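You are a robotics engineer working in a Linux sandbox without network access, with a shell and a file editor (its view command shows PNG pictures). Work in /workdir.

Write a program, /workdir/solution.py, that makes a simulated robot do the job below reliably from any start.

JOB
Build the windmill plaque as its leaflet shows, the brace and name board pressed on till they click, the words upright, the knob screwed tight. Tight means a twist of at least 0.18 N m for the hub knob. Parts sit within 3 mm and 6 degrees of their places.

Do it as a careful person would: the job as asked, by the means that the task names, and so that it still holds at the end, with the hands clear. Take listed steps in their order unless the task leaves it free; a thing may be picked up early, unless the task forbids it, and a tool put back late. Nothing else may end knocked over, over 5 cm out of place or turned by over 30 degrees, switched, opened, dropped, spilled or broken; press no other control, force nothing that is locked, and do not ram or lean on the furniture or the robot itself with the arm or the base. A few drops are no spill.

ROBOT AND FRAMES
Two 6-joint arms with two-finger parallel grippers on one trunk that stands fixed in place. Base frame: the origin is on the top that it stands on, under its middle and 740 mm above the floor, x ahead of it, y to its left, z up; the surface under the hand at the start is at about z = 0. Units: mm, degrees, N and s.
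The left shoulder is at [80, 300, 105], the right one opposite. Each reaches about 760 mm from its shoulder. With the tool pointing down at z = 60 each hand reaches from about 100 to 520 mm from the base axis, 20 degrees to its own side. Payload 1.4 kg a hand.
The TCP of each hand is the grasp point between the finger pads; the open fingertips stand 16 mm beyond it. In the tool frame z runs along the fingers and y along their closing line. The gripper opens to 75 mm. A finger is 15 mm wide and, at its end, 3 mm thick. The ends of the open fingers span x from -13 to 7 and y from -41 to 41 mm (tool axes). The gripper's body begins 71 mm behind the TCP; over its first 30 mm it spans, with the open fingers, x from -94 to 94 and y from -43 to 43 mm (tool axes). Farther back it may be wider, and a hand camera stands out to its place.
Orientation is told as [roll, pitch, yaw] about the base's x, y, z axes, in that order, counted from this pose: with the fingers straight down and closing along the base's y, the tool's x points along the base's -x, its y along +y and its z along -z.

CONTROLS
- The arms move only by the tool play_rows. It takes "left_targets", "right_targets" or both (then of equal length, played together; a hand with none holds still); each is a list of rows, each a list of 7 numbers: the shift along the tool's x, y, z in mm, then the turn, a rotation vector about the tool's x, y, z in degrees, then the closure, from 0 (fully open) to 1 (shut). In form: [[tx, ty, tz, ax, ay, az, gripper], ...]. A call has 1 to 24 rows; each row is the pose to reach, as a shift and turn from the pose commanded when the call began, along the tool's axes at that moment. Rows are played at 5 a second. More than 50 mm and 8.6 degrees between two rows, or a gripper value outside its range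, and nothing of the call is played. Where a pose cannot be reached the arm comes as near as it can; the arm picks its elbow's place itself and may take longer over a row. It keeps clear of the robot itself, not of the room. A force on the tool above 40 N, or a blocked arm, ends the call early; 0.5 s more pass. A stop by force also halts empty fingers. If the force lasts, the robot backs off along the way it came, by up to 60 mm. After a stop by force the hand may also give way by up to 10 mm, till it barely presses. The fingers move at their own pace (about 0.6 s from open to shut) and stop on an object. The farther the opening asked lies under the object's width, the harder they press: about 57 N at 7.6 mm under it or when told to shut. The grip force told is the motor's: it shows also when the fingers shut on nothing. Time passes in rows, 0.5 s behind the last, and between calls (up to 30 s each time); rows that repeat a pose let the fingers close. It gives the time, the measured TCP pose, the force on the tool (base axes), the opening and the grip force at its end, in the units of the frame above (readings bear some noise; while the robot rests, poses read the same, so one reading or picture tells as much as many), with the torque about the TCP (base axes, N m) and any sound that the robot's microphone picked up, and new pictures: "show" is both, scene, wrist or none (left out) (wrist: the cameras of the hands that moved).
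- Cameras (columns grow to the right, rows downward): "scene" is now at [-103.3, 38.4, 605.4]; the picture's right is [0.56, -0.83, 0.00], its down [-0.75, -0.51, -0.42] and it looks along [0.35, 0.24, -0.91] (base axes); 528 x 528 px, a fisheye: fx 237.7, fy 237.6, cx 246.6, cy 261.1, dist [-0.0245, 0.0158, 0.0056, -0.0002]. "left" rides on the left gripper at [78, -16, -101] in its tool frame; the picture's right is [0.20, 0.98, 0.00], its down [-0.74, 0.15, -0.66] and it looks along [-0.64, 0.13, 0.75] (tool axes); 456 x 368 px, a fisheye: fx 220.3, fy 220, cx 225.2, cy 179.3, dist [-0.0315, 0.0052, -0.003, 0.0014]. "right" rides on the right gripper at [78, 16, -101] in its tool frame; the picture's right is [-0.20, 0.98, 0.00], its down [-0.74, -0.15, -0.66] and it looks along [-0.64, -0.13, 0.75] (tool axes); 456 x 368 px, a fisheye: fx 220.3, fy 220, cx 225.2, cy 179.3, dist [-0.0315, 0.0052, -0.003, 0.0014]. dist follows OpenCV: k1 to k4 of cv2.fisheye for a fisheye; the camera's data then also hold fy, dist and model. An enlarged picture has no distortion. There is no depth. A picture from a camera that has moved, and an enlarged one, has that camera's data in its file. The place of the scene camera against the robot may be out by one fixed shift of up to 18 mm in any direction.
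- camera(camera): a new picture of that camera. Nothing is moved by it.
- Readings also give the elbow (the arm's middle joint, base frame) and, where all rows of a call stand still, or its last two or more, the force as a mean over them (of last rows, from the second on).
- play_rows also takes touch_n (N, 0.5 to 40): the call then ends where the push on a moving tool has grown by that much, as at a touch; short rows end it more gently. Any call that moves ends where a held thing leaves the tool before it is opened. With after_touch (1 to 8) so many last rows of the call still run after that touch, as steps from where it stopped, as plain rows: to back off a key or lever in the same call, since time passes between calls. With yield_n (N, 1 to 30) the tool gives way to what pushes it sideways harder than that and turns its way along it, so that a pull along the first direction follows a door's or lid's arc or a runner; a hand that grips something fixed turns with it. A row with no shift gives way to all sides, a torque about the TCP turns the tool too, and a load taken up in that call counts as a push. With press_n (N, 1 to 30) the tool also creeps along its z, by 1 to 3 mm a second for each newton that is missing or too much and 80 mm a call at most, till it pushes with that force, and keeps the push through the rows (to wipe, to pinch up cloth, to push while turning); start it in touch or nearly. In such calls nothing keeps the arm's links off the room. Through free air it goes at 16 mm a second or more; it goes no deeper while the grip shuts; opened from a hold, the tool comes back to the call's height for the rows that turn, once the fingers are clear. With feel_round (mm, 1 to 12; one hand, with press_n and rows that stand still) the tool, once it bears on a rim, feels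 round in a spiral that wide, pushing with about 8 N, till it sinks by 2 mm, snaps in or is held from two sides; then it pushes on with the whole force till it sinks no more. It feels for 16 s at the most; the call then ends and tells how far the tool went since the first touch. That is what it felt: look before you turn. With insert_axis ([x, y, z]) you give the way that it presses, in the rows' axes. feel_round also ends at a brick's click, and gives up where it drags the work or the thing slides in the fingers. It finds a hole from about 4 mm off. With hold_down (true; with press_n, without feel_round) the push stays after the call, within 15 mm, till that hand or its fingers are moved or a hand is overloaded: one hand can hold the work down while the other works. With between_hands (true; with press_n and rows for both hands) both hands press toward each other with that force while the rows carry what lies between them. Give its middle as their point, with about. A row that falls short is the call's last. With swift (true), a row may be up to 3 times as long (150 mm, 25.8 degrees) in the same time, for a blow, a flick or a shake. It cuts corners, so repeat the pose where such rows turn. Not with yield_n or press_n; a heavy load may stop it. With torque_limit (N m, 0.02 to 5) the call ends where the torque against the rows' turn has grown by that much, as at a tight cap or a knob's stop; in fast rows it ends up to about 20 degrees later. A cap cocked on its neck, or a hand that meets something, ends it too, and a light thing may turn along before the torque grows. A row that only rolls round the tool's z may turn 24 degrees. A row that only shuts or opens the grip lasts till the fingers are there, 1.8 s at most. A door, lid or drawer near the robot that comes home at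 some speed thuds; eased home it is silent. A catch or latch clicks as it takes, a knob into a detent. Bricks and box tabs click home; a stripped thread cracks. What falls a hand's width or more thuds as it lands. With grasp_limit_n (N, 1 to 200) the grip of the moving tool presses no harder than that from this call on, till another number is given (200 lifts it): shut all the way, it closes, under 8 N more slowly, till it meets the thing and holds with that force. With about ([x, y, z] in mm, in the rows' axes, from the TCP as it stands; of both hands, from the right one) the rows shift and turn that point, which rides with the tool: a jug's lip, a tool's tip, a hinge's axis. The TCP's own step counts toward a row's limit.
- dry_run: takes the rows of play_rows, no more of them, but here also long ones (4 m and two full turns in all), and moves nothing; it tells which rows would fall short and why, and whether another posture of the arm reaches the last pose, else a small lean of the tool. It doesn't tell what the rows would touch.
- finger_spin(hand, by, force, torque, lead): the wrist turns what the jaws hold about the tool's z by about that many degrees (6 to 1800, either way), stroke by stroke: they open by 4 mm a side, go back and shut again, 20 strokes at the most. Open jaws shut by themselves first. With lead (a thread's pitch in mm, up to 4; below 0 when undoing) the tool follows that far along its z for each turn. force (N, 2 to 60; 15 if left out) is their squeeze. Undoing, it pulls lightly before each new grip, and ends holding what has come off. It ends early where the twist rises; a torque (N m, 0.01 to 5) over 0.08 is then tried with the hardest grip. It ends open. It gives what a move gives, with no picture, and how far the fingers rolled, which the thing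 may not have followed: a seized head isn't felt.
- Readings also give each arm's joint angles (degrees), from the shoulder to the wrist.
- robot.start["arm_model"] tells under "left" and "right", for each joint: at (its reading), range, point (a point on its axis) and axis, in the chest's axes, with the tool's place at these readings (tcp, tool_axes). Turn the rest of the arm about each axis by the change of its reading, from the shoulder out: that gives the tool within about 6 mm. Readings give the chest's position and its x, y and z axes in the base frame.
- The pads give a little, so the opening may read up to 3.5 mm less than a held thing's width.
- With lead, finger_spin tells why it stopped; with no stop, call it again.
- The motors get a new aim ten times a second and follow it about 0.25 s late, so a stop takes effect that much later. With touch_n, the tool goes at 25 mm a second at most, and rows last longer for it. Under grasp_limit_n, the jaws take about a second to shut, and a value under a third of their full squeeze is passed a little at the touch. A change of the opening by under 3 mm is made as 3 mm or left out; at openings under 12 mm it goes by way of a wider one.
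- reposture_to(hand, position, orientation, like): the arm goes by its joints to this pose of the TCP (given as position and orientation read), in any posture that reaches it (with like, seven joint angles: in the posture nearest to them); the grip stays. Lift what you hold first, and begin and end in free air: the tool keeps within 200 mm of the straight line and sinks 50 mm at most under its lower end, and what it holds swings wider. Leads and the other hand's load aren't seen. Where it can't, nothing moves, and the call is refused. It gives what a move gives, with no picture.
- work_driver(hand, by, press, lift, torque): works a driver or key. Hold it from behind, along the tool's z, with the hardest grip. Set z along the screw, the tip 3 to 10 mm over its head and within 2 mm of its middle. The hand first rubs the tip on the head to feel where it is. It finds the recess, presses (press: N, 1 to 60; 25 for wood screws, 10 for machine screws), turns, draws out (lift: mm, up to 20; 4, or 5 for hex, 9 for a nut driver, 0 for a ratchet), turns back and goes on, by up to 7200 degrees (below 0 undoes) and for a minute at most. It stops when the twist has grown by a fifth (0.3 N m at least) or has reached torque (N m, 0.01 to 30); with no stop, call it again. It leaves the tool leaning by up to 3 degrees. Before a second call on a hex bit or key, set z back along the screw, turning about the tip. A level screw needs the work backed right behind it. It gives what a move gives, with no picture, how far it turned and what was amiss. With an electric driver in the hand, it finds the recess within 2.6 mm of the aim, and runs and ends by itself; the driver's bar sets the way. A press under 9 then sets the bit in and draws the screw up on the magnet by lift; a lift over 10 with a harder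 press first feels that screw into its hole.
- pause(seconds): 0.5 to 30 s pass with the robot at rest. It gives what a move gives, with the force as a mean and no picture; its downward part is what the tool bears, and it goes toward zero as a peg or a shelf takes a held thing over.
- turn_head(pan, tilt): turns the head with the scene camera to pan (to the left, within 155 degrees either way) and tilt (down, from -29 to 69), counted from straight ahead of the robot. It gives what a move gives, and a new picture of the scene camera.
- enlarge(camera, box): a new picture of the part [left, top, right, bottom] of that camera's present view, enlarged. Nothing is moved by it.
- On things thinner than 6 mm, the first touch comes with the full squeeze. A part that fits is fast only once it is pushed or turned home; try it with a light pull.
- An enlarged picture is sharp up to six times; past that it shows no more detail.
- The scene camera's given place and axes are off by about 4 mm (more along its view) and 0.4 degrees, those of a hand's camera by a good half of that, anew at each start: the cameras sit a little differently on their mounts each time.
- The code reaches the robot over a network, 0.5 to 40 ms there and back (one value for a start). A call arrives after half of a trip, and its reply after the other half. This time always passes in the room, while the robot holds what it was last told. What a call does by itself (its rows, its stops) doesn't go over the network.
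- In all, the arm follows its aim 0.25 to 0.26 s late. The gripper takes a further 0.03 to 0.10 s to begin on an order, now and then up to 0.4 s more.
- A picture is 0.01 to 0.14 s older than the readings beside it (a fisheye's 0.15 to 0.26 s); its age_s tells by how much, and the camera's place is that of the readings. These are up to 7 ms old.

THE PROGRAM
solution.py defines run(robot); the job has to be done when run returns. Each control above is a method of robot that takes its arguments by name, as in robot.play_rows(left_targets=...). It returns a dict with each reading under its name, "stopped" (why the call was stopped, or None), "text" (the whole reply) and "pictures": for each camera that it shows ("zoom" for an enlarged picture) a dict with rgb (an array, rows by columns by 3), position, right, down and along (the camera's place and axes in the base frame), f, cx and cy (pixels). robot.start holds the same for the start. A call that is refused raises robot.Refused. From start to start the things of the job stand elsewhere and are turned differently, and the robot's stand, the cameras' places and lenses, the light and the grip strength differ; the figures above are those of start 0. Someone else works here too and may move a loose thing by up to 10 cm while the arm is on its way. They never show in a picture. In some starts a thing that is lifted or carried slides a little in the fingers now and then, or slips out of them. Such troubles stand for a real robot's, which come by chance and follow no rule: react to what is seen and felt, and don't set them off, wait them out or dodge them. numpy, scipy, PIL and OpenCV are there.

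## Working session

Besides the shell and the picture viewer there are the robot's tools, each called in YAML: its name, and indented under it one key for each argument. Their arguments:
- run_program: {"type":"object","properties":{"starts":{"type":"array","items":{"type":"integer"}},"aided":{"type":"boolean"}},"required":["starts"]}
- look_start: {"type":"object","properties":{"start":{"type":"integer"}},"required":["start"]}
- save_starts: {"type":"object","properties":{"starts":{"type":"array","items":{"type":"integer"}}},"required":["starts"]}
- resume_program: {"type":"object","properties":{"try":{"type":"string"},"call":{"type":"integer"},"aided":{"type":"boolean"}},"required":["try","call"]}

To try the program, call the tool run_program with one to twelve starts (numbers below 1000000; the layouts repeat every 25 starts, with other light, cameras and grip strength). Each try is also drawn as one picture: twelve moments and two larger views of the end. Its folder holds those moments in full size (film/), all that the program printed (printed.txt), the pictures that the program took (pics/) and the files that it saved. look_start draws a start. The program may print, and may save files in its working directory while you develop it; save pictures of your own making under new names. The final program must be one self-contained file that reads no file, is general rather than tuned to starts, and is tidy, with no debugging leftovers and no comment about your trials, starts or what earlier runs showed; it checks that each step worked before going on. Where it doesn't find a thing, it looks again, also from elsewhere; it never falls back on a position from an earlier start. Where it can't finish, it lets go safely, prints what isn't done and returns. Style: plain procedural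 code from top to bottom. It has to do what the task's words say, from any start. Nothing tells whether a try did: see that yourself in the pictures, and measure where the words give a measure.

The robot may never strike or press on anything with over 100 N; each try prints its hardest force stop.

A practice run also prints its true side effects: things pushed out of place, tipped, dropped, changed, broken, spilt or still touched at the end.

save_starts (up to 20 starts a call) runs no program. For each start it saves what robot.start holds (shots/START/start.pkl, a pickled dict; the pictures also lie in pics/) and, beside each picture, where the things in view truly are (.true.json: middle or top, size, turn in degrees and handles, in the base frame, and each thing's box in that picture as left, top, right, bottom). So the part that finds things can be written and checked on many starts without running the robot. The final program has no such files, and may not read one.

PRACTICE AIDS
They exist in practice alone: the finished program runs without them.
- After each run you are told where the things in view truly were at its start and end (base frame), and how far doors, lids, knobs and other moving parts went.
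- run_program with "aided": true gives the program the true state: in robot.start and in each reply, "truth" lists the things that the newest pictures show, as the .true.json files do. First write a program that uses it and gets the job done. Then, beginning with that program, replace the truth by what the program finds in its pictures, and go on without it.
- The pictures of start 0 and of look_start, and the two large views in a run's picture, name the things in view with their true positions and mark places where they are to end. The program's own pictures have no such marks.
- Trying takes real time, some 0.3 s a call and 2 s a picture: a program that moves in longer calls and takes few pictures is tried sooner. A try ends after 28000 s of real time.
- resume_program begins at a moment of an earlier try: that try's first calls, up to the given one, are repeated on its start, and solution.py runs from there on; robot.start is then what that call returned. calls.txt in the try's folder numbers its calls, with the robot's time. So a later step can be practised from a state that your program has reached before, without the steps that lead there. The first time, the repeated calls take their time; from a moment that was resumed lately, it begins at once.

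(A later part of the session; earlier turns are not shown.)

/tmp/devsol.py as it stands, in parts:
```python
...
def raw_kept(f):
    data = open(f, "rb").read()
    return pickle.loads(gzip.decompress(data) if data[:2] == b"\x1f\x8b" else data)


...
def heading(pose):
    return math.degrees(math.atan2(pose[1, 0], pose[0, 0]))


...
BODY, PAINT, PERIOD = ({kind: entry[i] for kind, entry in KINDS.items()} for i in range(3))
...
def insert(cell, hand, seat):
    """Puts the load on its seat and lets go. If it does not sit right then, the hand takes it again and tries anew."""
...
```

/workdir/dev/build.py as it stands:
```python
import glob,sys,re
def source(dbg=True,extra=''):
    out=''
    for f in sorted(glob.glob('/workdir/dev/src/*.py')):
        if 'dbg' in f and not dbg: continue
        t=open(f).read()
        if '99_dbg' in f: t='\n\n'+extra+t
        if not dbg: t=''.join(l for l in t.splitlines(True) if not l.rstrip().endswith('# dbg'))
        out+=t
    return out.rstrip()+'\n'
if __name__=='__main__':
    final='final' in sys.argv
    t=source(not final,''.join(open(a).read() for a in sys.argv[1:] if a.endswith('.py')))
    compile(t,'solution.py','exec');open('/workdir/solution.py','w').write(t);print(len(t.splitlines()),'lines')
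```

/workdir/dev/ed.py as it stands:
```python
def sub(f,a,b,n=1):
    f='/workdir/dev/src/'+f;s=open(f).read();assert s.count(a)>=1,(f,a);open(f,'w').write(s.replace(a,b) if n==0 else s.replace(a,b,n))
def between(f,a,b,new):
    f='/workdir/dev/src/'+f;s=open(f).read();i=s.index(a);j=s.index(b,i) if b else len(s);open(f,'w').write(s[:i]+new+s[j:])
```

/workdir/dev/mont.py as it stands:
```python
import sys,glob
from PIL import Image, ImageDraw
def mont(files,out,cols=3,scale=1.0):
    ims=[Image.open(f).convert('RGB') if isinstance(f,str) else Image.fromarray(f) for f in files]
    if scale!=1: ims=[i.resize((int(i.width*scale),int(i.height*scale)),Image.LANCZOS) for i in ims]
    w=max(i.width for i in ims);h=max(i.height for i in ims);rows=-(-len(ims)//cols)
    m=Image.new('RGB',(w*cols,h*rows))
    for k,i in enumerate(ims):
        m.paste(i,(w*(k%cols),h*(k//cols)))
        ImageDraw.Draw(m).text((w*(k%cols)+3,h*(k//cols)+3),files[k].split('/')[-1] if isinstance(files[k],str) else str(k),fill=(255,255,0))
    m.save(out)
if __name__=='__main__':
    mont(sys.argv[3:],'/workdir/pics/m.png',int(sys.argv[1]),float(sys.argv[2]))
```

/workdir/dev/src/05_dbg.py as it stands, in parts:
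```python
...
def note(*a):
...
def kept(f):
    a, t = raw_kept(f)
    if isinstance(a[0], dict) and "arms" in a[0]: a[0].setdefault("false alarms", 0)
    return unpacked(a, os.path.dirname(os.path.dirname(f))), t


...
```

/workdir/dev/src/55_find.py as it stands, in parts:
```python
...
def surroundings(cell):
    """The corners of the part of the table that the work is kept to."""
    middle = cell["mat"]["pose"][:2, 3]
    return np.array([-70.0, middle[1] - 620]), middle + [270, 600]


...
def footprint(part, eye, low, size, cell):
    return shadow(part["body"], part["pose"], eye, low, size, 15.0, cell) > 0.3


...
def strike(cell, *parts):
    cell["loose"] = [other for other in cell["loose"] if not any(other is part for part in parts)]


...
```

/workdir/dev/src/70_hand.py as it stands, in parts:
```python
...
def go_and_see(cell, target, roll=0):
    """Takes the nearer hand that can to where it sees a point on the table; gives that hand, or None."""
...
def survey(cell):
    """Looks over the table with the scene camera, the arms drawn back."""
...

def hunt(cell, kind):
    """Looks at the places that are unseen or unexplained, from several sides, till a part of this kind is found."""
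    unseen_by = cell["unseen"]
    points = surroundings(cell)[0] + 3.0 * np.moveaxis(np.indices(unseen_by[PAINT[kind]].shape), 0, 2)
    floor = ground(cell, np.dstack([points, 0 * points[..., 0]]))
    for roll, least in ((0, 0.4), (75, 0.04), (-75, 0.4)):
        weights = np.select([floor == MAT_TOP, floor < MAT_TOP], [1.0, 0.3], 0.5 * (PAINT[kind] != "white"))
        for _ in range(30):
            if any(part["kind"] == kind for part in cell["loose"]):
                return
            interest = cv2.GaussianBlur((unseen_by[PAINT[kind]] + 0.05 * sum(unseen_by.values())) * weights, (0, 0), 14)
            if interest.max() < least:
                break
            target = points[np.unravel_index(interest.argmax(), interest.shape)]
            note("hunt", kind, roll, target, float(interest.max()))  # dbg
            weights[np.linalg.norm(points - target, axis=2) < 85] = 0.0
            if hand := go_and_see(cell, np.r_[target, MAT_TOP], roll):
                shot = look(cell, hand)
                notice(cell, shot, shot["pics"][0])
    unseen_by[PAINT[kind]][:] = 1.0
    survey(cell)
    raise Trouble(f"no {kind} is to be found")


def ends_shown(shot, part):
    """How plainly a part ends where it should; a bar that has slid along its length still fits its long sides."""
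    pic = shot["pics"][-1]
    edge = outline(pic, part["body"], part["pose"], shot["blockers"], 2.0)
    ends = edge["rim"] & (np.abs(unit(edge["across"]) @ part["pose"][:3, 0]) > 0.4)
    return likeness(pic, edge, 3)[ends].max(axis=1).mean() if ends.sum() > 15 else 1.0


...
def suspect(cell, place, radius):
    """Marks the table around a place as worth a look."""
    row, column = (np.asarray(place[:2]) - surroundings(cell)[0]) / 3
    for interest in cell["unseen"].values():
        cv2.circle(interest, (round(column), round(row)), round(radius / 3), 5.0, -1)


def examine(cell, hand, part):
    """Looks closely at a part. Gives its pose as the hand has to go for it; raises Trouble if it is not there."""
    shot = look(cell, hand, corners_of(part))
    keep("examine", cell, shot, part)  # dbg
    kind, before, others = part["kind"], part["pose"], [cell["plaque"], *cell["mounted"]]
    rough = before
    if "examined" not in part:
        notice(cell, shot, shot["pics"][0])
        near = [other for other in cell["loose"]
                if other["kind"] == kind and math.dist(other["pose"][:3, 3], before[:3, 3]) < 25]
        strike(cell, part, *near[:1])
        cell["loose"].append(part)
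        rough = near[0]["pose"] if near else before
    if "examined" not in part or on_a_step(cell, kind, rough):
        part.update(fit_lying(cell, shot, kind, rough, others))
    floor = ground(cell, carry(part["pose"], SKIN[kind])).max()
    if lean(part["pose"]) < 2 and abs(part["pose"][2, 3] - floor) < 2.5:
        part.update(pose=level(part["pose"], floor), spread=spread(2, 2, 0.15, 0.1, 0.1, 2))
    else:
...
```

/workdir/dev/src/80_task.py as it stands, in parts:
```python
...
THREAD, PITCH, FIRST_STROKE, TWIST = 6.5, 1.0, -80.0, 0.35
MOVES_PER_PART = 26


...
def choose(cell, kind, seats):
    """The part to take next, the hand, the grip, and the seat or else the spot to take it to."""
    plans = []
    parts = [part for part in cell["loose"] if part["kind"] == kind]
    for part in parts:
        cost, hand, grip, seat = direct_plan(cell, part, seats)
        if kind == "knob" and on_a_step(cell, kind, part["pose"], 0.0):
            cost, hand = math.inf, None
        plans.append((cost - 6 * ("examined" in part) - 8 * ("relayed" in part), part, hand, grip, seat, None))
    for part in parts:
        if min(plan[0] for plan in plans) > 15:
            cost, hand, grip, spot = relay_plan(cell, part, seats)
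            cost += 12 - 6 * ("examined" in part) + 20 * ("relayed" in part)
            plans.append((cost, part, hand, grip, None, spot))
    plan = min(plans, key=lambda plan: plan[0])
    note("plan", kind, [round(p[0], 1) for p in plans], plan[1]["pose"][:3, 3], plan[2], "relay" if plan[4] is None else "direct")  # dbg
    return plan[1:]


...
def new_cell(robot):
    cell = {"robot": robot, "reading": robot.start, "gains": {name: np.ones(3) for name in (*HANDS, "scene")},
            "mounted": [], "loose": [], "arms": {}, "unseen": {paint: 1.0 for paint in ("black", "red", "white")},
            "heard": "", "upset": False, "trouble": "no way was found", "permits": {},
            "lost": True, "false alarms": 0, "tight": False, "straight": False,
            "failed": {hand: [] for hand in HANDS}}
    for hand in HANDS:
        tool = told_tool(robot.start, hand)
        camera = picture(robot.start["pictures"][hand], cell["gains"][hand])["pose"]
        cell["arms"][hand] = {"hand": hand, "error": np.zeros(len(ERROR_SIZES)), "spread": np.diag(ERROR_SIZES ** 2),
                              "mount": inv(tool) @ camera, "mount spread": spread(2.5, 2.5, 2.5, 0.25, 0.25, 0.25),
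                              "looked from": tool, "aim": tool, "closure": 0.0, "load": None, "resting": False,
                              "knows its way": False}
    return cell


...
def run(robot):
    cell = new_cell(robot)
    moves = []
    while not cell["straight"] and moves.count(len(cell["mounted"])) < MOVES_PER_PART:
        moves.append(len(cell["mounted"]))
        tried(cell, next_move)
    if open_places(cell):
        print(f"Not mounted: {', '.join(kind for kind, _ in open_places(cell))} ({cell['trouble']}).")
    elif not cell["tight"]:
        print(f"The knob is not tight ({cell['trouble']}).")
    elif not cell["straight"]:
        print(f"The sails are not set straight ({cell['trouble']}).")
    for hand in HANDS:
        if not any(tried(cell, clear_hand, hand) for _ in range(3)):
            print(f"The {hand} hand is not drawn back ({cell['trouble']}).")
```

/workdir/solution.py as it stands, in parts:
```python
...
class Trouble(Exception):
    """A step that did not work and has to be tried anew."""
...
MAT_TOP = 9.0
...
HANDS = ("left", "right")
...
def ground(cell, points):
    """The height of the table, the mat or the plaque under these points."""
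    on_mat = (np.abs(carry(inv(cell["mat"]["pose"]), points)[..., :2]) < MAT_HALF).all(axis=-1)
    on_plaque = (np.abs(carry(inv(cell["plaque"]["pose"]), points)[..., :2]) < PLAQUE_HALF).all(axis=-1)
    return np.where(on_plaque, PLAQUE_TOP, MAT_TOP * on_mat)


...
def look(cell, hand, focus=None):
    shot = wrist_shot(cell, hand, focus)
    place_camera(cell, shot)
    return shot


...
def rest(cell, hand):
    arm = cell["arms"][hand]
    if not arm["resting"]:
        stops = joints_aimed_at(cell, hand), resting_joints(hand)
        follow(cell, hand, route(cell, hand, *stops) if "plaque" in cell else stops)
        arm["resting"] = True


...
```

```bash
cd /workdir; cat dev/src/55_find.py
```

```text
# ---------------------------------------------------------------- finding the things on the table

def surroundings(cell):
    """The corners of the part of the table that the work is kept to."""
    middle = cell["mat"]["pose"][:2, 3]
    return np.array([-70.0, middle[1] - 620]), middle + [270, 600]


def in_the_way(cell, shot, paint):
    """What hides a loose part of this colour in the shot, or cannot be told from it."""
    plaque = cell["plaque"]
    return [*shot["blockers"], (cell["leaflet"]["body"], cell["leaflet"]["pose"], 6.0),
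            (plaque["body"] if paint == "white" else FITTINGS, plaque["pose"], 2.5),
            *[(part["body"], part["pose"], 2.5) for part in cell["mounted"]]]


def on_a_step(cell, kind, pose, margin=4.0):
    points = carry(pose, SKIN[kind])
    return np.ptp(ground(cell, points + margin * unit(points - points.mean(axis=0)))) > 1


def nearest_rim(cell, place):
    """Of the nearest edge of the mat or the plaque: how far ahead it is, the way out over it, and its height."""
    rims = []
    for board, half in ((cell["mat"]["pose"], MAT_HALF), (cell["plaque"]["pose"], PLAQUE_HALF)):
        local = carry(inv(board), place)[:2]
        axis = np.argmax(np.abs(local) - half)
        rims.append((half[axis] - abs(local[axis]), np.sign(local[axis]) * board[:3, axis], board[2, 3]))
    return min(rims, key=lambda rim: abs(rim[0]))


def ways_to_lie(cell, kind, pose):
    """How a part may lie about this pose: level, or tipped over the edge of the mat or the plaque that it is on."""
    flat = level(pose, ground(cell, pose[:3, 3]))
    if not on_a_step(cell, kind, flat):
        return [thing(kind, flat, spread(2.5, 2.5, 0.3, 0.5, 0.5, 4))]
    heights = ground(cell, carry(flat, 1.2 * SKIN[kind]))
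    ahead, way, z = nearest_rim(cell, pose[:3, 3])
    top = level(pose, z)
    hinge = shift(*top[:3, 3] + ahead * way)
    parts = [thing(kind, level(pose, z), spread(3, 3, 0.3, 0.5, 0.5, 4)) for z in np.unique(heights)]
    for angle in (6, 12, 22, 32, 42):
        tipped = hinge @ turn(*angle * np.cross(UP, way)) @ inv(hinge) @ top
        sunk = heights.min() - carry(tipped, SKIN[kind])[:, 2].min()
        if abs(sunk) < 5:
            parts.append(thing(kind, shift(z=sunk) @ tipped, spread(3, 3, 1.5, 4, 4, 4)))
    return parts + [thing(kind, pose, spread(3, 3, 1.5, 4, 4, 4))] * (lean(pose) > 2)


def fit_lying(cell, shot, kind, pose, others):
    """A part fitted from a rough pose."""
    trials = ways_to_lie(cell, kind, pose)
    for trial in trials:
        fit({**shot, "spread": FIXED}, [trial], others, [trial])
        points = carry(trial["pose"], SKIN[kind])
        trial["sunk"] = (ground(cell, points - 4 * unit(points - points.mean(axis=0))) - points[:, 2]).max() > 4
    return max(trials, key=lambda trial: trial["match"] - 0.04 * (lean(trial["pose"]) > 2) - 0.3 * trial["sunk"])


def appraise(cell, shot, pic, part):
    """Notes how well a part's colour fills its outline, how much of it shows, and the area that this explains."""
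    blockers = in_the_way(cell, shot, PAINT[part["kind"]])
    part["fill"], part["shown"], area, _ = search(pic, part["kind"], [part["pose"]], 3, blockers)
    part["merit"], part["sharp"] = part["fill"] * area, sharpness(pic, part["pose"][:3, 3])
    return part


def identify(cell, shot, pic, place, kinds, radius=30):
    """The part of one of these kinds that the picture shows around a place, or None."""
    blockers = in_the_way(cell, shot, PAINT[kinds[0]])
    ahead, way, z = nearest_rim(cell, place)
    stances = [shift(*place[:2], ground(cell, place))]
    if abs(ahead) < 30:
        stances += [shift(*place[:2], z - 1) @ turn(*angle * np.cross(UP, way)) for angle in (15, 30)]
    guesses = []
    for kind in kinds:
        yaws = range(0, PERIOD[kind], 5 if kind == "wheel" else 10)
        poses = [stance @ turn(z=yaw) for stance in stances for yaw in yaws]
        score, shown, area, pose = search(pic, kind, poses, radius, blockers)
        note("guess", kind, pose[:2, 3], round(score, 2), round(shown, 2))  # dbg
        if shown > 0.6 and score > 0.12 * shown:
            guesses.append((score * area, kind, pose))
    others = [cell["plaque"], *cell["mounted"]]
    parts = [appraise(cell, shot, pic, fit_lying(cell, shot, kind, pose, others))
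             for _, kind, pose in sorted(guesses, key=lambda guess: -guess[0])[:2]]
    for part in parts: note("fitted", part["kind"], part["pose"][:3, 3], heading(part["pose"]), lean(part["pose"]), part["seen"], part["match"], part["fill"], part["shown"], part["merit"])  # dbg
    parts = [part for part in parts if sure(part, 0.5) and part["fill"] > max(0.2, 1 - part["match"]) * part["shown"]]
    return max(parts, key=lambda part: part["merit"], default=None)


def footprint(part, eye, low, size, cell):
    return shadow(part["body"], part["pose"], eye, low, size, 15.0, cell) > 0.3


def notice(cell, shot, pic):
    """Notes the loose parts that the picture shows, and strikes off those that it should show but does not."""
    keep("notice", cell, shot, pic)  # dbg
    view, eye = {**shot, "pics": [pic]}, pic["pose"][:3, 3]
    low, high = surroundings(cell)
    size = 3.0
    for paint in ("black", "red", "white"):
        points, pixels, known = top_view(pic, low, high, 15.0, size, in_the_way(cell, shot, paint))
        free = (sample(pic["paints"][paint], pixels) > 0.5) & known
        cell["unseen"][paint] = np.where(known, 0.0, cell["unseen"][paint])
        noted = [(part, footprint(part, eye, low, known.shape, size))
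                 for part in cell["loose"] if PAINT[part["kind"]] == paint]
        for part, own in noted:
            if known[own].sum() > 0.9 * own.sum() and sharpness(pic, part["pose"][:3, 3]) > 0.8 * part["sharp"]:
                appraise(cell, shot, pic, part)
            if known[own].sum() > 0.5 * own.sum() and free[own].sum() < 0.15 * known[own].sum():
                note("gone", part["kind"], part["pose"][:3, 3])  # dbg
                strike(cell, part)
        kinds = [kind for kind in PARTS if PAINT[kind] == paint]
        solid = cv2.morphologyEx(free.astype(np.uint8), cv2.MORPH_OPEN, np.ones((2, 2), np.uint8))
        _, blobs, sizes, _ = cv2.connectedComponentsWithStats(grown(solid, 1).astype(np.uint8))
        for blob in 1 + np.argsort(-sizes[1:, cv2.CC_STAT_AREA]):
            while 300 < (left := (blobs == blob) & free).sum() * size ** 2 < 12000:
                middle = (points[left].min(axis=0) + points[left].max(axis=0)) / 2
                part = identify(cell, view, pic, middle, kinds, 20 + np.ptp(points[left], axis=0).max() / 4)
                own = part and footprint(part, eye, low, known.shape, size)
                if not part or (own & left).sum() * size ** 2 < 200:
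                    cell["unseen"][paint][left] = 20.0
                    break
                free &= grown(own, 3) == 0
                rivals = [other for other, area in noted if (area & own).sum() > 0.15 * min(area.sum(), own.sum())]
                if all(part["merit"] > (0.9 if part["sharp"] > 0.8 * rival["sharp"] else 1.4) * rival["merit"]
                       for rival in rivals):
                    strike(cell, *rivals)
                    cell["loose"].append(part)


def strike(cell, *parts):
    cell["loose"] = [other for other in cell["loose"] if not any(other is part for part in parts)]


def find_board(pic, kind, poses, radius, blockers):
    """The mat, the plaque or the leaflet, roughly."""
    score, shown, _, pose = search(pic, kind, poses, radius, blockers, 5.0)
    note("board", kind, pose[:2, 3], heading(pose), score, shown)  # dbg
    if score < 0.25 * shown or shown < 0.25:
        raise Trouble(f"the {kind} is not to be seen")
    return thing(kind, pose, spread(6, 6, 0.05, 0.02, 0.02, 2.5))


def scene_shot(cell, towards):
    pan = math.degrees(math.atan2(towards[1], towards[0] + 350))
    pic = picture(act(cell, "turn_head", pan=pan, tilt=60.0)["pictures"]["scene"], cell["gains"]["scene"])
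    return {"pics": [pic], "pose": pic["pose"], "blockers": robot_blockers(cell, HANDS),
            "spread": spread(10, 10, 10, 0.4, 0.4, 0.4)}


def find_mat(cell, shot):
    """Fits the mat; that fixes the frame in which all else is placed."""
    keep("find_mat", cell, shot)  # dbg
    pic = shot["pics"][0]
    poses = [shift(330, 0, MAT_TOP) @ turn(z=yaw) for yaw in range(-30, 31, 3)]
    mat = find_board(pic, "mat", poses, 350, shot["blockers"])
    view = {**shot, "pics": [dict(pic)], "spread": spread(0.1, 0.1, 10, 0.3, 0.3, 0.01)}
    rim = thing("rim", mat["pose"], mat["spread"], MAT_RIM)
    fit(view, [rim], rough=[rim, view, rim])
    note("mat", rim["pose"][:2, 3], heading(rim["pose"]), rim["seen"], rim["match"])  # dbg
    if not sure(rim, 0.4):
        raise Trouble("the mat's edges are not to be seen")
    cell["mat"] = thing("mat", level(rim["pose"], MAT_TOP), FIXED)


def find_plaque(cell, shot):
    """Finds the plaque and the leaflet in the scene camera's wide and enlarged pictures."""
    keep("find_plaque", cell, shot)  # dbg
    mat, wide, close = dict(cell["mat"]), *shot["pics"]
    leaflet = find_board(wide, "leaflet", [mat["pose"] @ shift(MAT_HALF[0] + 30, 0, -MAT_TOP)], 40, shot["blockers"])
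    poses = [level(mat["pose"], PLAQUE_TOP) @ turn(z=yaw) for yaw in range(0, 180, 4)]
    rough = find_board(wide, "plaque", poses, 200, [*shot["blockers"], (leaflet["body"], leaflet["pose"], 10.0)])
    view = {**shot, "pics": [close], "spread": FIXED}
    trials = [{**rough, "pose": rough["pose"] @ turn(z=yaw)} for yaw in (0, 180)]
    for trial in trials:
        fit(view, [trial], rough=[trial, trial])
        hub = carry(trial["pose"], at_height(circle(14, HUB_X), HUB_TOP / 2))
        trial["reversed"] = sample(close["paints"]["white"], project(close, hub)[None]).mean()
        if cell["mounted"]:
            trial["reversed"] = abs(heading(inv(cell["plaque"]["pose"]) @ trial["pose"]))
    plaque = min(trials, key=lambda trial: trial["reversed"])
    leaflet["spread"] = spread(15, 20, 0.05, 0.02, 0.02, 2)
    fit({**shot, "spread": FIXED}, [leaflet], rough=[leaflet, leaflet])
    before = shot["pose"]
    shot["spread"] = spread(3, 6, 5, 0.3, 0.3, 0.3)
    fit(shot, [mat], [plaque], [shot], reaches=(3,))
    plaque.update(pose=level(shot["pose"] @ inv(before) @ plaque["pose"], PLAQUE_TOP),
                  spread=spread(3, 3, 0.05, 0.02, 0.02, 1))
    shot["spread"] = spread(3, 3, 5, 0.3, 0.3, 0.3)
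    fit(shot, [mat, plaque], rough=[plaque], reaches=(5, 4, 3, 3))
    note("plaque", plaque["pose"][:2, 3], heading(plaque["pose"]), plaque["match"], [t["reversed"] for t in trials], mat["match"], "leaflet", leaflet["pose"][:2, 3], leaflet["match"])  # dbg
    if not sure(plaque, 0.3):
        raise Trouble("the plaque is not to be seen")
    if "plaque" in cell and math.dist(plaque["pose"][:3, 3], cell["plaque"]["pose"][:3, 3]) < 5:
        cell["false alarms"] += 1
    cell.update({"plaque": plaque, "leaflet": leaflet, "scene camera": shot["pose"], "lost": False})
    set_plaque(cell, plaque["pose"])
```

View /workdir/runs/039_start23/film.png

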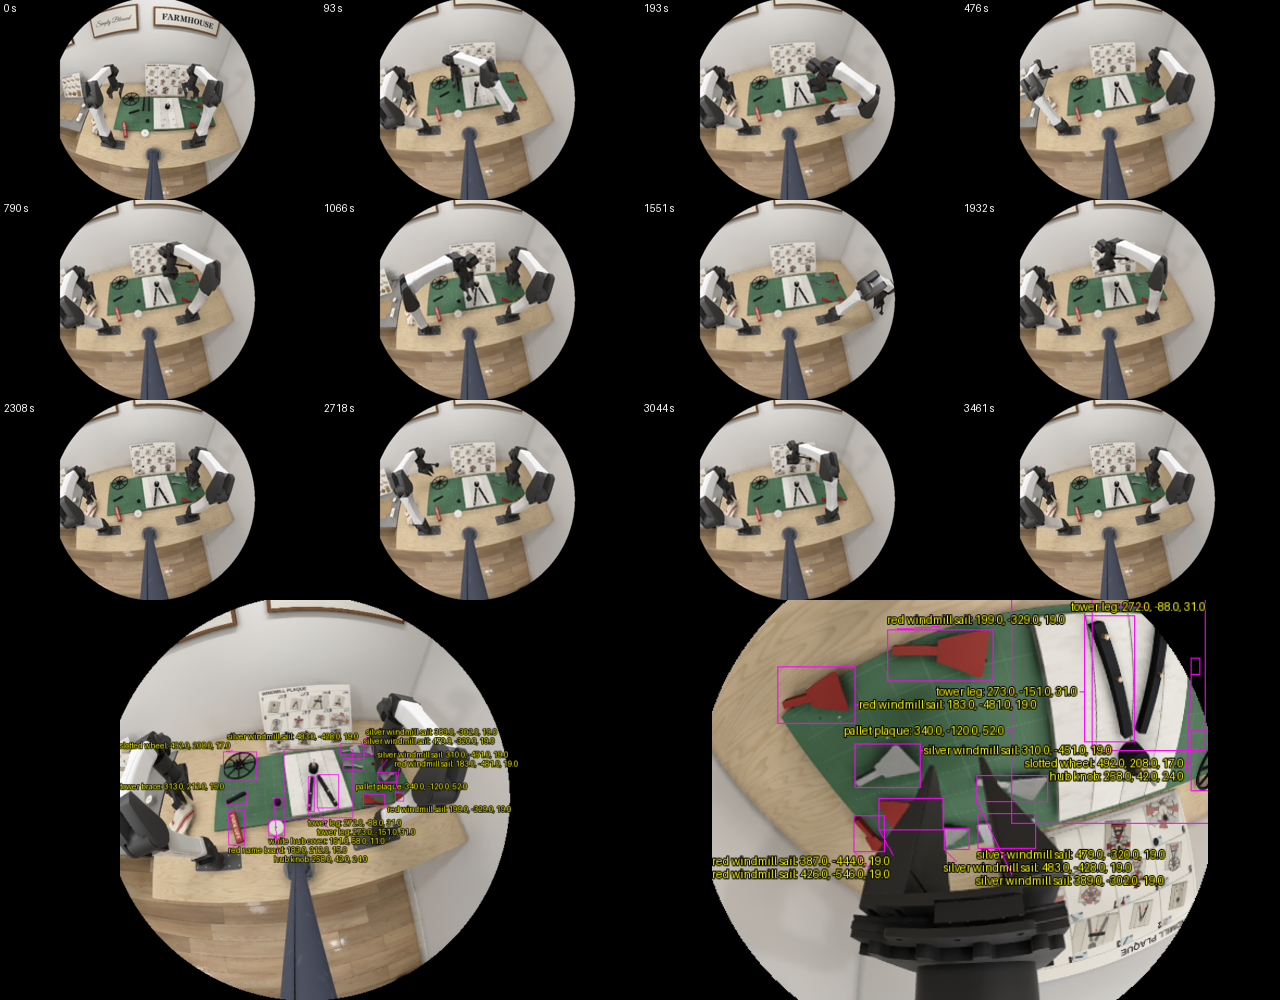

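```bash
cd /workdir; ./dev/lg 039_start23 115 135 "guess (leg|brace|wheel|knob)|fitted (leg|brace|wheel|knob)|hunt|gone|camera" | cut -c1-170 | head -80; cat > /tmp/j.py <<'P'
import sys; sys.path.insert(0,'/workdir/dev')
from env import *
for f in sorted(glob.glob('/workdir/runs/039_start23/keep/*advance*')):
    a,t=raw_kept(f);cell=a[0]
    print(f[-24:],[(p['kind'],p['pose'][:2,3].round().tolist(),round(heading(p['pose'])),round(p['merit']),round(p['sharp'],2),round(p.get('fill',0),2),round(p.get('match',0),2)) for p in cell['loose'] if PAINT[p['kind']]=='black'])
P
cd dev; python3 /tmp/j.py
```

```text
[115] camera left [0.35 1.03 -0.3 -0.1 -0.06 0.14] plaque 41 0.70
[115] guess leg [470. 200.97] 0.25 1.0
[115] guess brace [497. 200.97] 0.45 1.0
[115] guess wheel [480.5 199.47] 0.44 0.99
[115] guess knob [461. 196.47] 0.74 1.0
[115] fitted wheel [479.35 200.25 9.19] 0.87 0.17 397 0.93 0.4362777 0.9868669 5528.1597
[115] fitted knob [460.14 198.82 8.97] -0.04 0.03 33 0.42 0.74442565 1.0 1228.0061
[115] guess leg [234.5 -21.03] 0.22 0.61
[115] guess brace [237.5 -3.03] 0.41 0.85
[115] guess wheel [260. -21.03] -0.2 0.4
[115] guess knob [246.5 41.97] 0.86 1.0
[115] fitted knob [244.96 38.18 9.1 ] -0.05 0.03 31 0.77 0.7649494 1.0 1331.3612
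[115] fitted brace [238.16 -4.02 25.01] 78.23 0.11 26 0.38 -0.064511314 0.69639987 -101.49623
[115] guess leg [299. 220.47] 0.51 0.6
[115] guess brace [309.5 191.97] 0.86 0.99
[115] guess wheel [275. 232.47] -0.34 0.48
[115] guess knob [299. 218.97] 0.14 1.0
[115] fitted brace [309.67 191.07 8.99] 111.23 0.05 100 0.99 0.8739504 0.9903174 1115.4546
[115] fitted leg [298.73 219.24 9.02] 111.22 0.03 105 0.99 0.5375734 0.59888154 1122.2179
[115] guess leg [302. 11.97] 0.0 0.52
[115] guess brace [321.5 -42.03] 0.02 0.1
[115] guess wheel [303.5 -33.03] -0.07 0.2
[115] guess knob [321.5 -45.03] -0.0 0.0
[118] hunt brace 0 [371. 80.97] 2.12
[120] camera left [-0.79 -0.18 0.3 0.03 -0.01 0.02] plaque 149 0.86
[120] guess leg [474.5 199.47] 0.15 1.0
[120] guess brace [491. 209.97] 0.34 1.0
[120] guess wheel [480.5 199.47] 0.39 1.0
[120] guess knob [477.5 197.97] 0.73 1.0
[120] fitted wheel [479.55 199.47 9.51] 1.04 0.27 345 0.96 0.38748926 1.0 4048.615
[120] fitted knob [476.84 197.96 8.99] -0.01 0.01 24 0.65 0.73238254 1.0 774.0308
[120] guess leg [287. 223.47] 0.16 0.33
[120] guess brace [300.5 206.97] 0.37 0.49
[120] guess wheel [279.5 223.47] -0.18 0.25
[120] guess knob [297.5 193.47] 0.28 0.54
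[120] guess leg [218. 58.47] -0.0 0.0
[120] guess brace [222.5 56.97] 0.24 0.34
[120] guess wheel [218. 58.47] -0.25 0.32
[120] guess knob [245. 35.97] 0.73 1.0
[120] fitted knob [245.38 35.67 8.99] -0.01 0.01 28 0.97 0.74085295 0.9999886 575.66016
[120] hunt brace 0 [287. 224.97] 2.03
[122] camera left [-0.46 -0.76 0.12 -0.2 -0.15 -0.05] plaque 99 0.77
[122] guess leg [485. 202.47] 0.71 1.0
[122] guess brace [486.5 196.47] 0.78 1.0
[122] guess wheel [491. 221.97] 0.22 0.39
[122] guess knob [476. 202.47] 0.78 1.0
[122] fitted knob [477.59 202.3 9.03] -0.04 0.02 21 0.56 0.7790259 0.99994135 886.3415
[122] fitted leg [481.96 204.83 7.11] 0.56 1.84 43 0.60 0.1117981 0.99500895 247.07344
[122] guess leg [515. 232.47] 0.26 0.35
[122] guess brace [497. 209.97] 0.42 0.58
[122] guess wheel [482. 199.47] 0.15 0.48
[122] guess knob [476. 202.47] 0.78 1.0
[122] fitted knob [477.59 202.3 9.03] -0.04 0.02 21 0.56 0.7790259 0.99994135 886.3415
[122] guess leg [296. 220.47] 0.01 1.0
[122] guess brace [302. 205.47] 0.66 1.0
[122] guess wheel [329. 184.47] -0.63 0.89
[122] guess knob [288.5 230.97] 0.16 1.0
[122] fitted brace [301.01 205.56 8.99] 111.79 0.05 60 0.98 0.6814695 1.0 1015.754
[122] fitted knob [290.82 232.2 9.01] 0.01 0.02 28 0.32 0.1459534 1.0 105.918785
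[122] guess leg [300.5 -1.53] -0.44 1.0
[122] guess brace [321.5 -0.03] -0.31 1.0
[122] guess wheel [282.5 -57.03] -0.57 0.64
[122] guess knob [296. 2.97] -0.49 1.0
[122] guess leg [219.5 -0.03] -0.32 0.72
[122] guess brace [269. 8.97] -0.11 1.0
[122] guess wheel [230. 4.47] -0.6 0.81
[122] guess knob [245. 34.47] 0.61 1.0
[122] fitted knob [245.12 35.73 8.98] -0.02 0.02 23 0.98 0.63240653 1.0 603.89703
[122] guess leg [441.5 224.97] 0.12 0.52
[122] guess brace [449. 227.97] 0.17 0.43
[122] guess wheel [449. 188.97] -0.2 0.53
[122] guess knob [449. 199.47] 0.16 1.0
[122] fitted knob [451.09 199.92 9.03] 0.01 0.02 21 0.44 0.4141096 1.0 440.52655
[122] hunt brace 0 [431. 197.97] 1.30
[124] camera left [-0.54 -0.34 0.63 -0.09 -0.01 -0.02] plaque 64 0.88
[124] guess leg [515. 167.97] 0.15 0.53
[124] guess brace [491. 187.47] 0.37 0.8
[124] guess wheel [480.5 199.47] 0.44 0.92
[124] guess knob [479. 200.97] 0.69 1.0
[124] fitted wheel [479.51 199.85 9.94] 0.91 0.13 389 0.94 0.4296789 0.91839015 4138.835
ep/0020_0010_advance.pkl [('wheel', [480.0, 199.0], 1, 4848, np.float64(0.33), np.float32(0.46), np.float64(0.97)), ('leg', [418.0, 73.0], -1, 1440, np.float64(0.38), np.float32(0.62), np.float64(0.99)), ('brace', [333.0, 150.0], 111, 1030, np.float64(0.42), np.float32(0.53), np.float64(0.99)), ('leg', [417.0, 27.0], 1, 1728, np.float64(0.52), np.float32(0.73), np.float64(0.98)), ('knob', [245.0, 35.0], 0, 484, np.float64(0.48), np.float32(0.47), np.float64(0.92))]
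ep/0030_0014_advance.pkl [('wheel', [480.0, 199.0], 1, 4848, np.float64(0.33), np.float32(0.46), np.float64(0.97)), ('leg', [417.0, 27.0], 1, 1728, np.float64(0.52), np.float32(0.73), np.float64(0.98)), ('knob', [245.0, 35.0], 0, 484, np.float64(0.48), np.float32(0.47), np.float64(0.92)), ('brace', [333.0, 150.0], 111, 1190, np.float64(1.0), np.float32(0.77), np.float64(0.98)), ('leg', [418.0, 73.0], -1, 1825, np.float64(0.93), np.float32(0.83), np.float64(0.87))]
ep/0067_0028_advance.pkl [('wheel', [480.0, 199.0], 1, 4848, np.float64(0.33), np.float32(0.46), np.float64(0.97)), ('leg', [417.0, 27.0], 1, 1728, np.float64(0.52), np.float32(0.73), np.float64(0.98)), ('knob', [245.0, 35.0], 0, 484, np.float64(0.48), np.float32(0.47), np.float64(0.92)), ('brace', [333.0, 150.0], 111, 1190, np.float64(1.0), np.float32(0.77), np.float64(0.98))]
ep/0072_0032_advance.pkl [('wheel', [480.0, 199.0], 1, 4848, np.float64(0.33), np.float32(0.46), np.float64(0.97)), ('knob', [245.0, 35.0], 0, 484, np.float64(0.48), np.float32(0.47), np.float64(0.92)), ('brace', [333.0, 150.0], 111, 1190, np.float64(1.0), np.float32(0.77), np.float64(0.98)), ('leg', [417.0, 27.0], 0, 1933, np.float64(0.83), np.float32(0.86), np.float64(0.92))]
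ep/0106_0046_advance.pkl [('wheel', [480.0, 199.0], 1, 4848, np.float64(0.33), np.float32(0.46), np.float64(0.97)), ('knob', [245.0, 35.0], 0, 484, np.float64(0.48), np.float32(0.47), np.float64(0.92)), ('brace', [333.0, 150.0], 111, 1190, np.float64(1.0), np.float32(0.77), np.float64(0.98))]
ep/0111_0050_advance.pkl [('wheel', [479.0, 201.0], 1, 5071, np.float64(0.52), np.float32(0.43), np.float64(0.94)), ('knob', [245.0, 39.0], 0, 1046, np.float64(0.5), np.float32(0.69), np.float64(0.52)), ('brace', [333.0, 150.0], 111, 1094, np.float64(0.96), np.float32(0.81), np.float64(0.92))]
ep/0117_0054_advance.pkl [('wheel', [479.0, 200.0], 1, 5528, np.float64(0.5), np.float32(0.44), np.float64(0.93)), ('knob', [245.0, 38.0], 0, 1331, np.float64(0.48), np.float32(0.76), np.float64(0.77)), ('leg', [299.0, 219.0], 111, 1122, np.float64(1.67), np.float32(0.54), np.float64(0.99))]
ep/0232_0122_advance.pkl [('leg', [299.0, 219.0], 111, 1122, np.float64(1.67), np.float32(0.54), np.float64(0.99)), ('wheel', [480.0, 200.0], 1, 4986, np.float64(0.8), np.float32(0.57), np.float64(0.94)), ('knob', [245.0, 35.0], 0, 490, np.float64(0.89), np.float32(0.74), np.float64(0.97))]
ep/0333_0180_advance.pkl [('leg', [299.0, 219.0], 111, 1122, np.float64(1.67), np.float32(0.54), np.float64(0.99)), ('wheel', [480.0, 200.0], 1, 4986, np.float64(0.8), np.float32(0.57), np.float64(0.94)), ('knob', [245.0, 35.0], 0, 490, np.float64(0.89), np.float32(0.74), np.float64(0.97))]
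ep/0456_0248_advance.pkl [('leg', [299.0, 219.0], 111, 1122, np.float64(1.67), np.float32(0.54), np.float64(0.99)), ('wheel', [480.0, 200.0], 1, 4986, np.float64(0.8), np.float32(0.57), np.float64(0.94)), ('knob', [245.0, 36.0], 0, 537, np.float64(0.82), np.float32(0.73), np.float64(0.97))]
ep/0569_0316_advance.pkl [('leg', [299.0, 219.0], 111, 1122, np.float64(1.67), np.float32(0.54), np.float64(0.99)), ('wheel', [480.0, 200.0], 1, 4986, np.float64(0.8), np.float32(0.57), np.float64(0.94)), ('knob', [245.0, 36.0], 0, 434, np.float64(0.5), np.float32(0.57), np.float64(0.99))]
ep/0689_0386_advance.pkl [('leg', [299.0, 219.0], 111, 1122, np.float64(1.67), np.float32(0.54), np.float64(0.99)), ('wheel', [480.0, 200.0], 1, 4986, np.float64(0.8), np.float32(0.57), np.float64(0.94)), ('knob', [245.0, 35.0], 0, 477, np.float64(0.88), np.float32(0.71), np.float64(0.95))]
ep/0795_0452_advance.pkl [('leg', [299.0, 219.0], 111, 1122, np.float64(1.67), np.float32(0.54), np.float64(0.99)), ('knob', [245.0, 35.0], 0, 477, np.float64(0.88), np.float32(0.71), np.float64(0.95)), ('wheel', [480.0, 200.0], 1, 4551, np.float64(0.83), np.float32(0.54), np.float64(0.94))]
ep/0911_0524_advance.pkl [('leg', [299.0, 219.0], 111, 1122, np.float64(1.67), np.float32(0.54), np.float64(0.99)), ('knob', [245.0, 35.0], 0, 482, np.float64(0.88), np.float32(0.71), np.float64(0.94)), ('wheel', [481.0, 200.0], 1, 5009, np.float64(0.78), np.float32(0.57), np.float64(0.94))]
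ep/1018_0590_advance.pkl [('leg', [299.0, 219.0], 111, 1122, np.float64(1.67), np.float32(0.54), np.float64(0.99)), ('knob', [245.0, 35.0], 0, 482, np.float64(0.88), np.float32(0.71), np.float64(0.94)), ('wheel', [481.0, 200.0], 1, 5009, np.float64(0.78), np.float32(0.57), np.float64(0.94))]
ep/1129_0660_advance.pkl [('leg', [299.0, 219.0], 111, 1122, np.float64(1.67), np.float32(0.54), np.float64(0.99)), ('wheel', [480.0, 200.0], 1, 4251, np.float64(0.84), np.float32(0.51), np.float64(0.95)), ('knob', [245.0, 36.0], 0, 442, np.float64(0.5), np.float32(0.58), np.float64(0.99))]
ep/1256_0734_advance.pkl [('leg', [299.0, 219.0], 111, 1122, np.float64(1.67), np.float32(0.54), np.float64(0.99)), ('knob', [245.0, 35.0], 0, 476, np.float64(0.87), np.float32(0.7), np.float64(0.95)), ('wheel', [480.0, 200.0], 1, 4809, np.float64(0.75), np.float32(0.54), np.float64(0.95))]
ep/1362_0802_advance.pkl [('leg', [299.0, 219.0], 111, 1122, np.float64(1.67), np.float32(0.54), np.float64(0.99)), ('knob', [245.0, 35.0], 0, 476, np.float64(0.87), np.float32(0.7), np.float64(0.95)), ('wheel', [480.0, 200.0], 1, 4809, np.float64(0.75), np.float32(0.54), np.float64(0.95))]
```

```bash
cd /workdir; cp -r dev/src dev/old/src_0610; cat > /tmp/e.py <<'P'
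import sys; sys.path.insert(0,'/workdir/dev')
from ed import *
between('70_hand.py','def hunt(cell, kind):','def ends_shown','''def lying(cell, kind):
    return [part for part in cell["loose"] if part["kind"] == kind]


def hunt(cell, kind):
    """Looks at the places that are unseen or unexplained, from several sides, till a part of this kind is found.

    It may have been taken for another part of its colour, so those are judged anew.
    """
    unseen_by, paint = cell["unseen"], PAINT[kind]
    points = surroundings(cell)[0] + 3.0 * np.moveaxis(np.indices(unseen_by[paint].shape), 0, 2)
    floor = ground(cell, np.dstack([points, 0 * points[..., 0]]))
    for roll, least in ((0, 0.4), (75, 0.04), (-75, 0.4)):
        weights = np.select([floor == MAT_TOP, floor < MAT_TOP], [1.0, 0.3], 0.5 * (paint != "white"))
        for part in painted(cell, paint):
            part["sharp"] = 0.0
            if roll:
                suspect(cell, part["pose"][:3, 3], 40)
        for _ in range(30):
            interest = cv2.GaussianBlur((unseen_by[paint] + 0.05 * sum(unseen_by.values())) * weights, (0, 0), 14)
            if interest.max() < least:
                break
            target = points[np.unravel_index(interest.argmax(), interest.shape)]
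            note("hunt", kind, roll, target, float(interest.max()))  # dbg
            weights[np.linalg.norm(points - target, axis=2) < 85] = 0.0
            if hand := go_and_see(cell, np.r_[target, MAT_TOP], roll):
                shot = look(cell, hand)
                notice(cell, shot, shot["pics"][0])
            if lying(cell, kind):
                return
    cell["vain hunts"] += 1
    for hand in HANDS:
        rest(cell, hand)
    strike(cell, *painted(cell, paint))
    unseen_by[paint][:] = 1.0
    survey(cell)
    raise Trouble(f"no {kind} is to be found")


''')
sub('55_find.py','''def notice(cell, shot, pic):''','''def painted(cell, paint):
    return [part for part in cell["loose"] if PAINT[part["kind"]] == paint]


def notice(cell, shot, pic):''')
sub('55_find.py','''        noted = [(part, footprint(part, eye, low, known.shape, size))
                 for part in cell["loose"] if PAINT[part["kind"]] == paint]
''','''        noted = [(part, footprint(part, eye, low, known.shape, size)) for part in painted(cell, paint)]
''')
sub('70_hand.py','''        near = [other for other in cell["loose"]
                if other["kind"] == kind and math.dist(other["pose"][:3, 3], before[:3, 3]) < 25]
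''','''        near = [other for other in lying(cell, kind) if math.dist(other["pose"][:3, 3], before[:3, 3]) < 25]
''')
sub('80_task.py','''    plans = []
    parts = [part for part in cell["loose"] if part["kind"] == kind]
''','''    plans, parts = [], lying(cell, kind)
''')
sub('80_task.py','''    parts = [part for part in cell["loose"] if part["kind"] == kind]
''','''    parts = lying(cell, kind)
''')
sub('80_task.py','''    hunt(cell, kind)
''','''    if not lying(cell, kind):
        hunt(cell, kind)
''')
sub('80_task.py','''MOVES_PER_PART = 26
''','''MOVES_PER_PART, VAIN_HUNTS = 26, 5
''')
sub('80_task.py','''"lost": True, "false alarms": 0, ''','''"lost": True, "false alarms": 0, "vain hunts": 0, ''')
sub('80_task.py','''moves.count(len(cell["mounted"])) < MOVES_PER_PART:''','''moves.count(len(cell["mounted"])) < MOVES_PER_PART and cell["vain hunts"] < VAIN_HUNTS:''')
sub('05_dbg.py','''a[0].setdefault("false alarms", 0)''','''a[0].setdefault("false alarms", 0); a[0].setdefault("vain hunts", 0)''')
P
python3 /tmp/e.py; python3 dev/build.py final; awk 'length>120' solution.py; python3 dev/unused.py; grep -n "lying\b" solution.py | head -30
cat > /tmp/j.py <<'P'
import sys; sys.path.insert(0,'/workdir/dev')
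from env import *
fs=sorted(glob.glob('/workdir/runs/039_start23/keep/*notice*'))
for f in fs:
    n=int(os.path.basename(f)[:4])
    if n in (122,124,222,223,224,227,229,230,231,232):
        (cell,shot,pic),t=kept(f)
        for p in painted(cell,'black'): p['sharp']=0.
        if n>226: strike(cell,*painted(cell,'black'))
        notice(cell,shot,pic)
        print(f[-24:],[(p['kind'],p['pose'][:2,3].round().tolist(),round(heading(p['pose'])),round(p['merit'])) for p in painted(cell,'black')])
P
cd dev; python3 /tmp/j.py
```

```text
2351 lines
    while not cell["straight"] and moves.count(len(cell["mounted"])) < MOVES_PER_PART and cell["vain hunts"] < VAIN_HUNTS:
unused top {'run'}
1018:def fit_lying(cell, shot, kind, pose, others):
1051:    parts = [appraise(cell, shot, pic, fit_lying(cell, shot, kind, pose, others))
1497:    """What each grip on a lying part costs; one that has failed before costs more."""
1692:def lying(cell, kind):
1719:            if lying(cell, kind):
1806:        near = [other for other in lying(cell, kind) if math.dist(other["pose"][:3, 3], before[:3, 3]) < 25]
1811:        part.update(fit_lying(cell, shot, kind, rough, others))
2222:    plans, parts = [], lying(cell, kind)
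2239:    parts = lying(cell, kind)
2253:    if not lying(cell, kind):
eep/0122_0058_notice.pkl [('wheel', [480.0, 199.0], 1, 4049), ('brace', [301.0, 206.0], 112, 1016), ('knob', [245.0, 36.0], 0, 604)]
eep/0124_0060_notice.pkl [('leg', [299.0, 219.0], 111, 1122), ('knob', [245.0, 36.0], 0, 576), ('wheel', [480.0, 200.0], 1, 4139)]
eep/0222_0114_notice.pkl [('wheel', [480.0, 200.0], 1, 4986), ('brace', [301.0, 205.0], 112, 1185), ('knob', [245.0, 35.0], 0, 639)]
eep/0227_0118_notice.pkl [('wheel', [480.0, 200.0], 1, 1757), ('knob', [245.0, 35.0], 0, 490)]
eep/0232_0119_notice.pkl [('wheel', [480.0, 200.0], 1, 4447), ('brace', [301.0, 206.0], 111, 792), ('knob', [245.0, 36.0], 0, 507)]
eep/0232_0120_notice.pkl []
eep/0232_0121_notice.pkl [('wheel', [480.0, 200.0], 1, 4899), ('brace', [301.0, 205.0], 112, 1029), ('knob', [245.0, 36.0], 0, 435)]
```

```bash
cd /workdir; cat > /tmp/e.py <<'P'
import sys; sys.path.insert(0,'/workdir/dev')
from ed import *
sub('80_task.py','''    while not cell["straight"] and moves.count(len(cell["mounted"])) < MOVES_PER_PART and cell["vain hunts"] < VAIN_HUNTS:
''','''    while (not cell["straight"] and moves.count(len(cell["mounted"])) < MOVES_PER_PART
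           and cell["vain hunts"] < VAIN_HUNTS):
''')
P
python3 /tmp/e.py; python3 dev/build.py final; awk 'length>120' solution.py; python3 -m pyflakes solution.py 2>&1 | head; cp solution.py dev/old/final_0615.py; python3 dev/build.py; df -h /workdir | tail -1
```

```text
2352 lines
python3.13: No module named pyflakes
2492 lines
/dev/vda        252G  7.1G   75G   9% /
```

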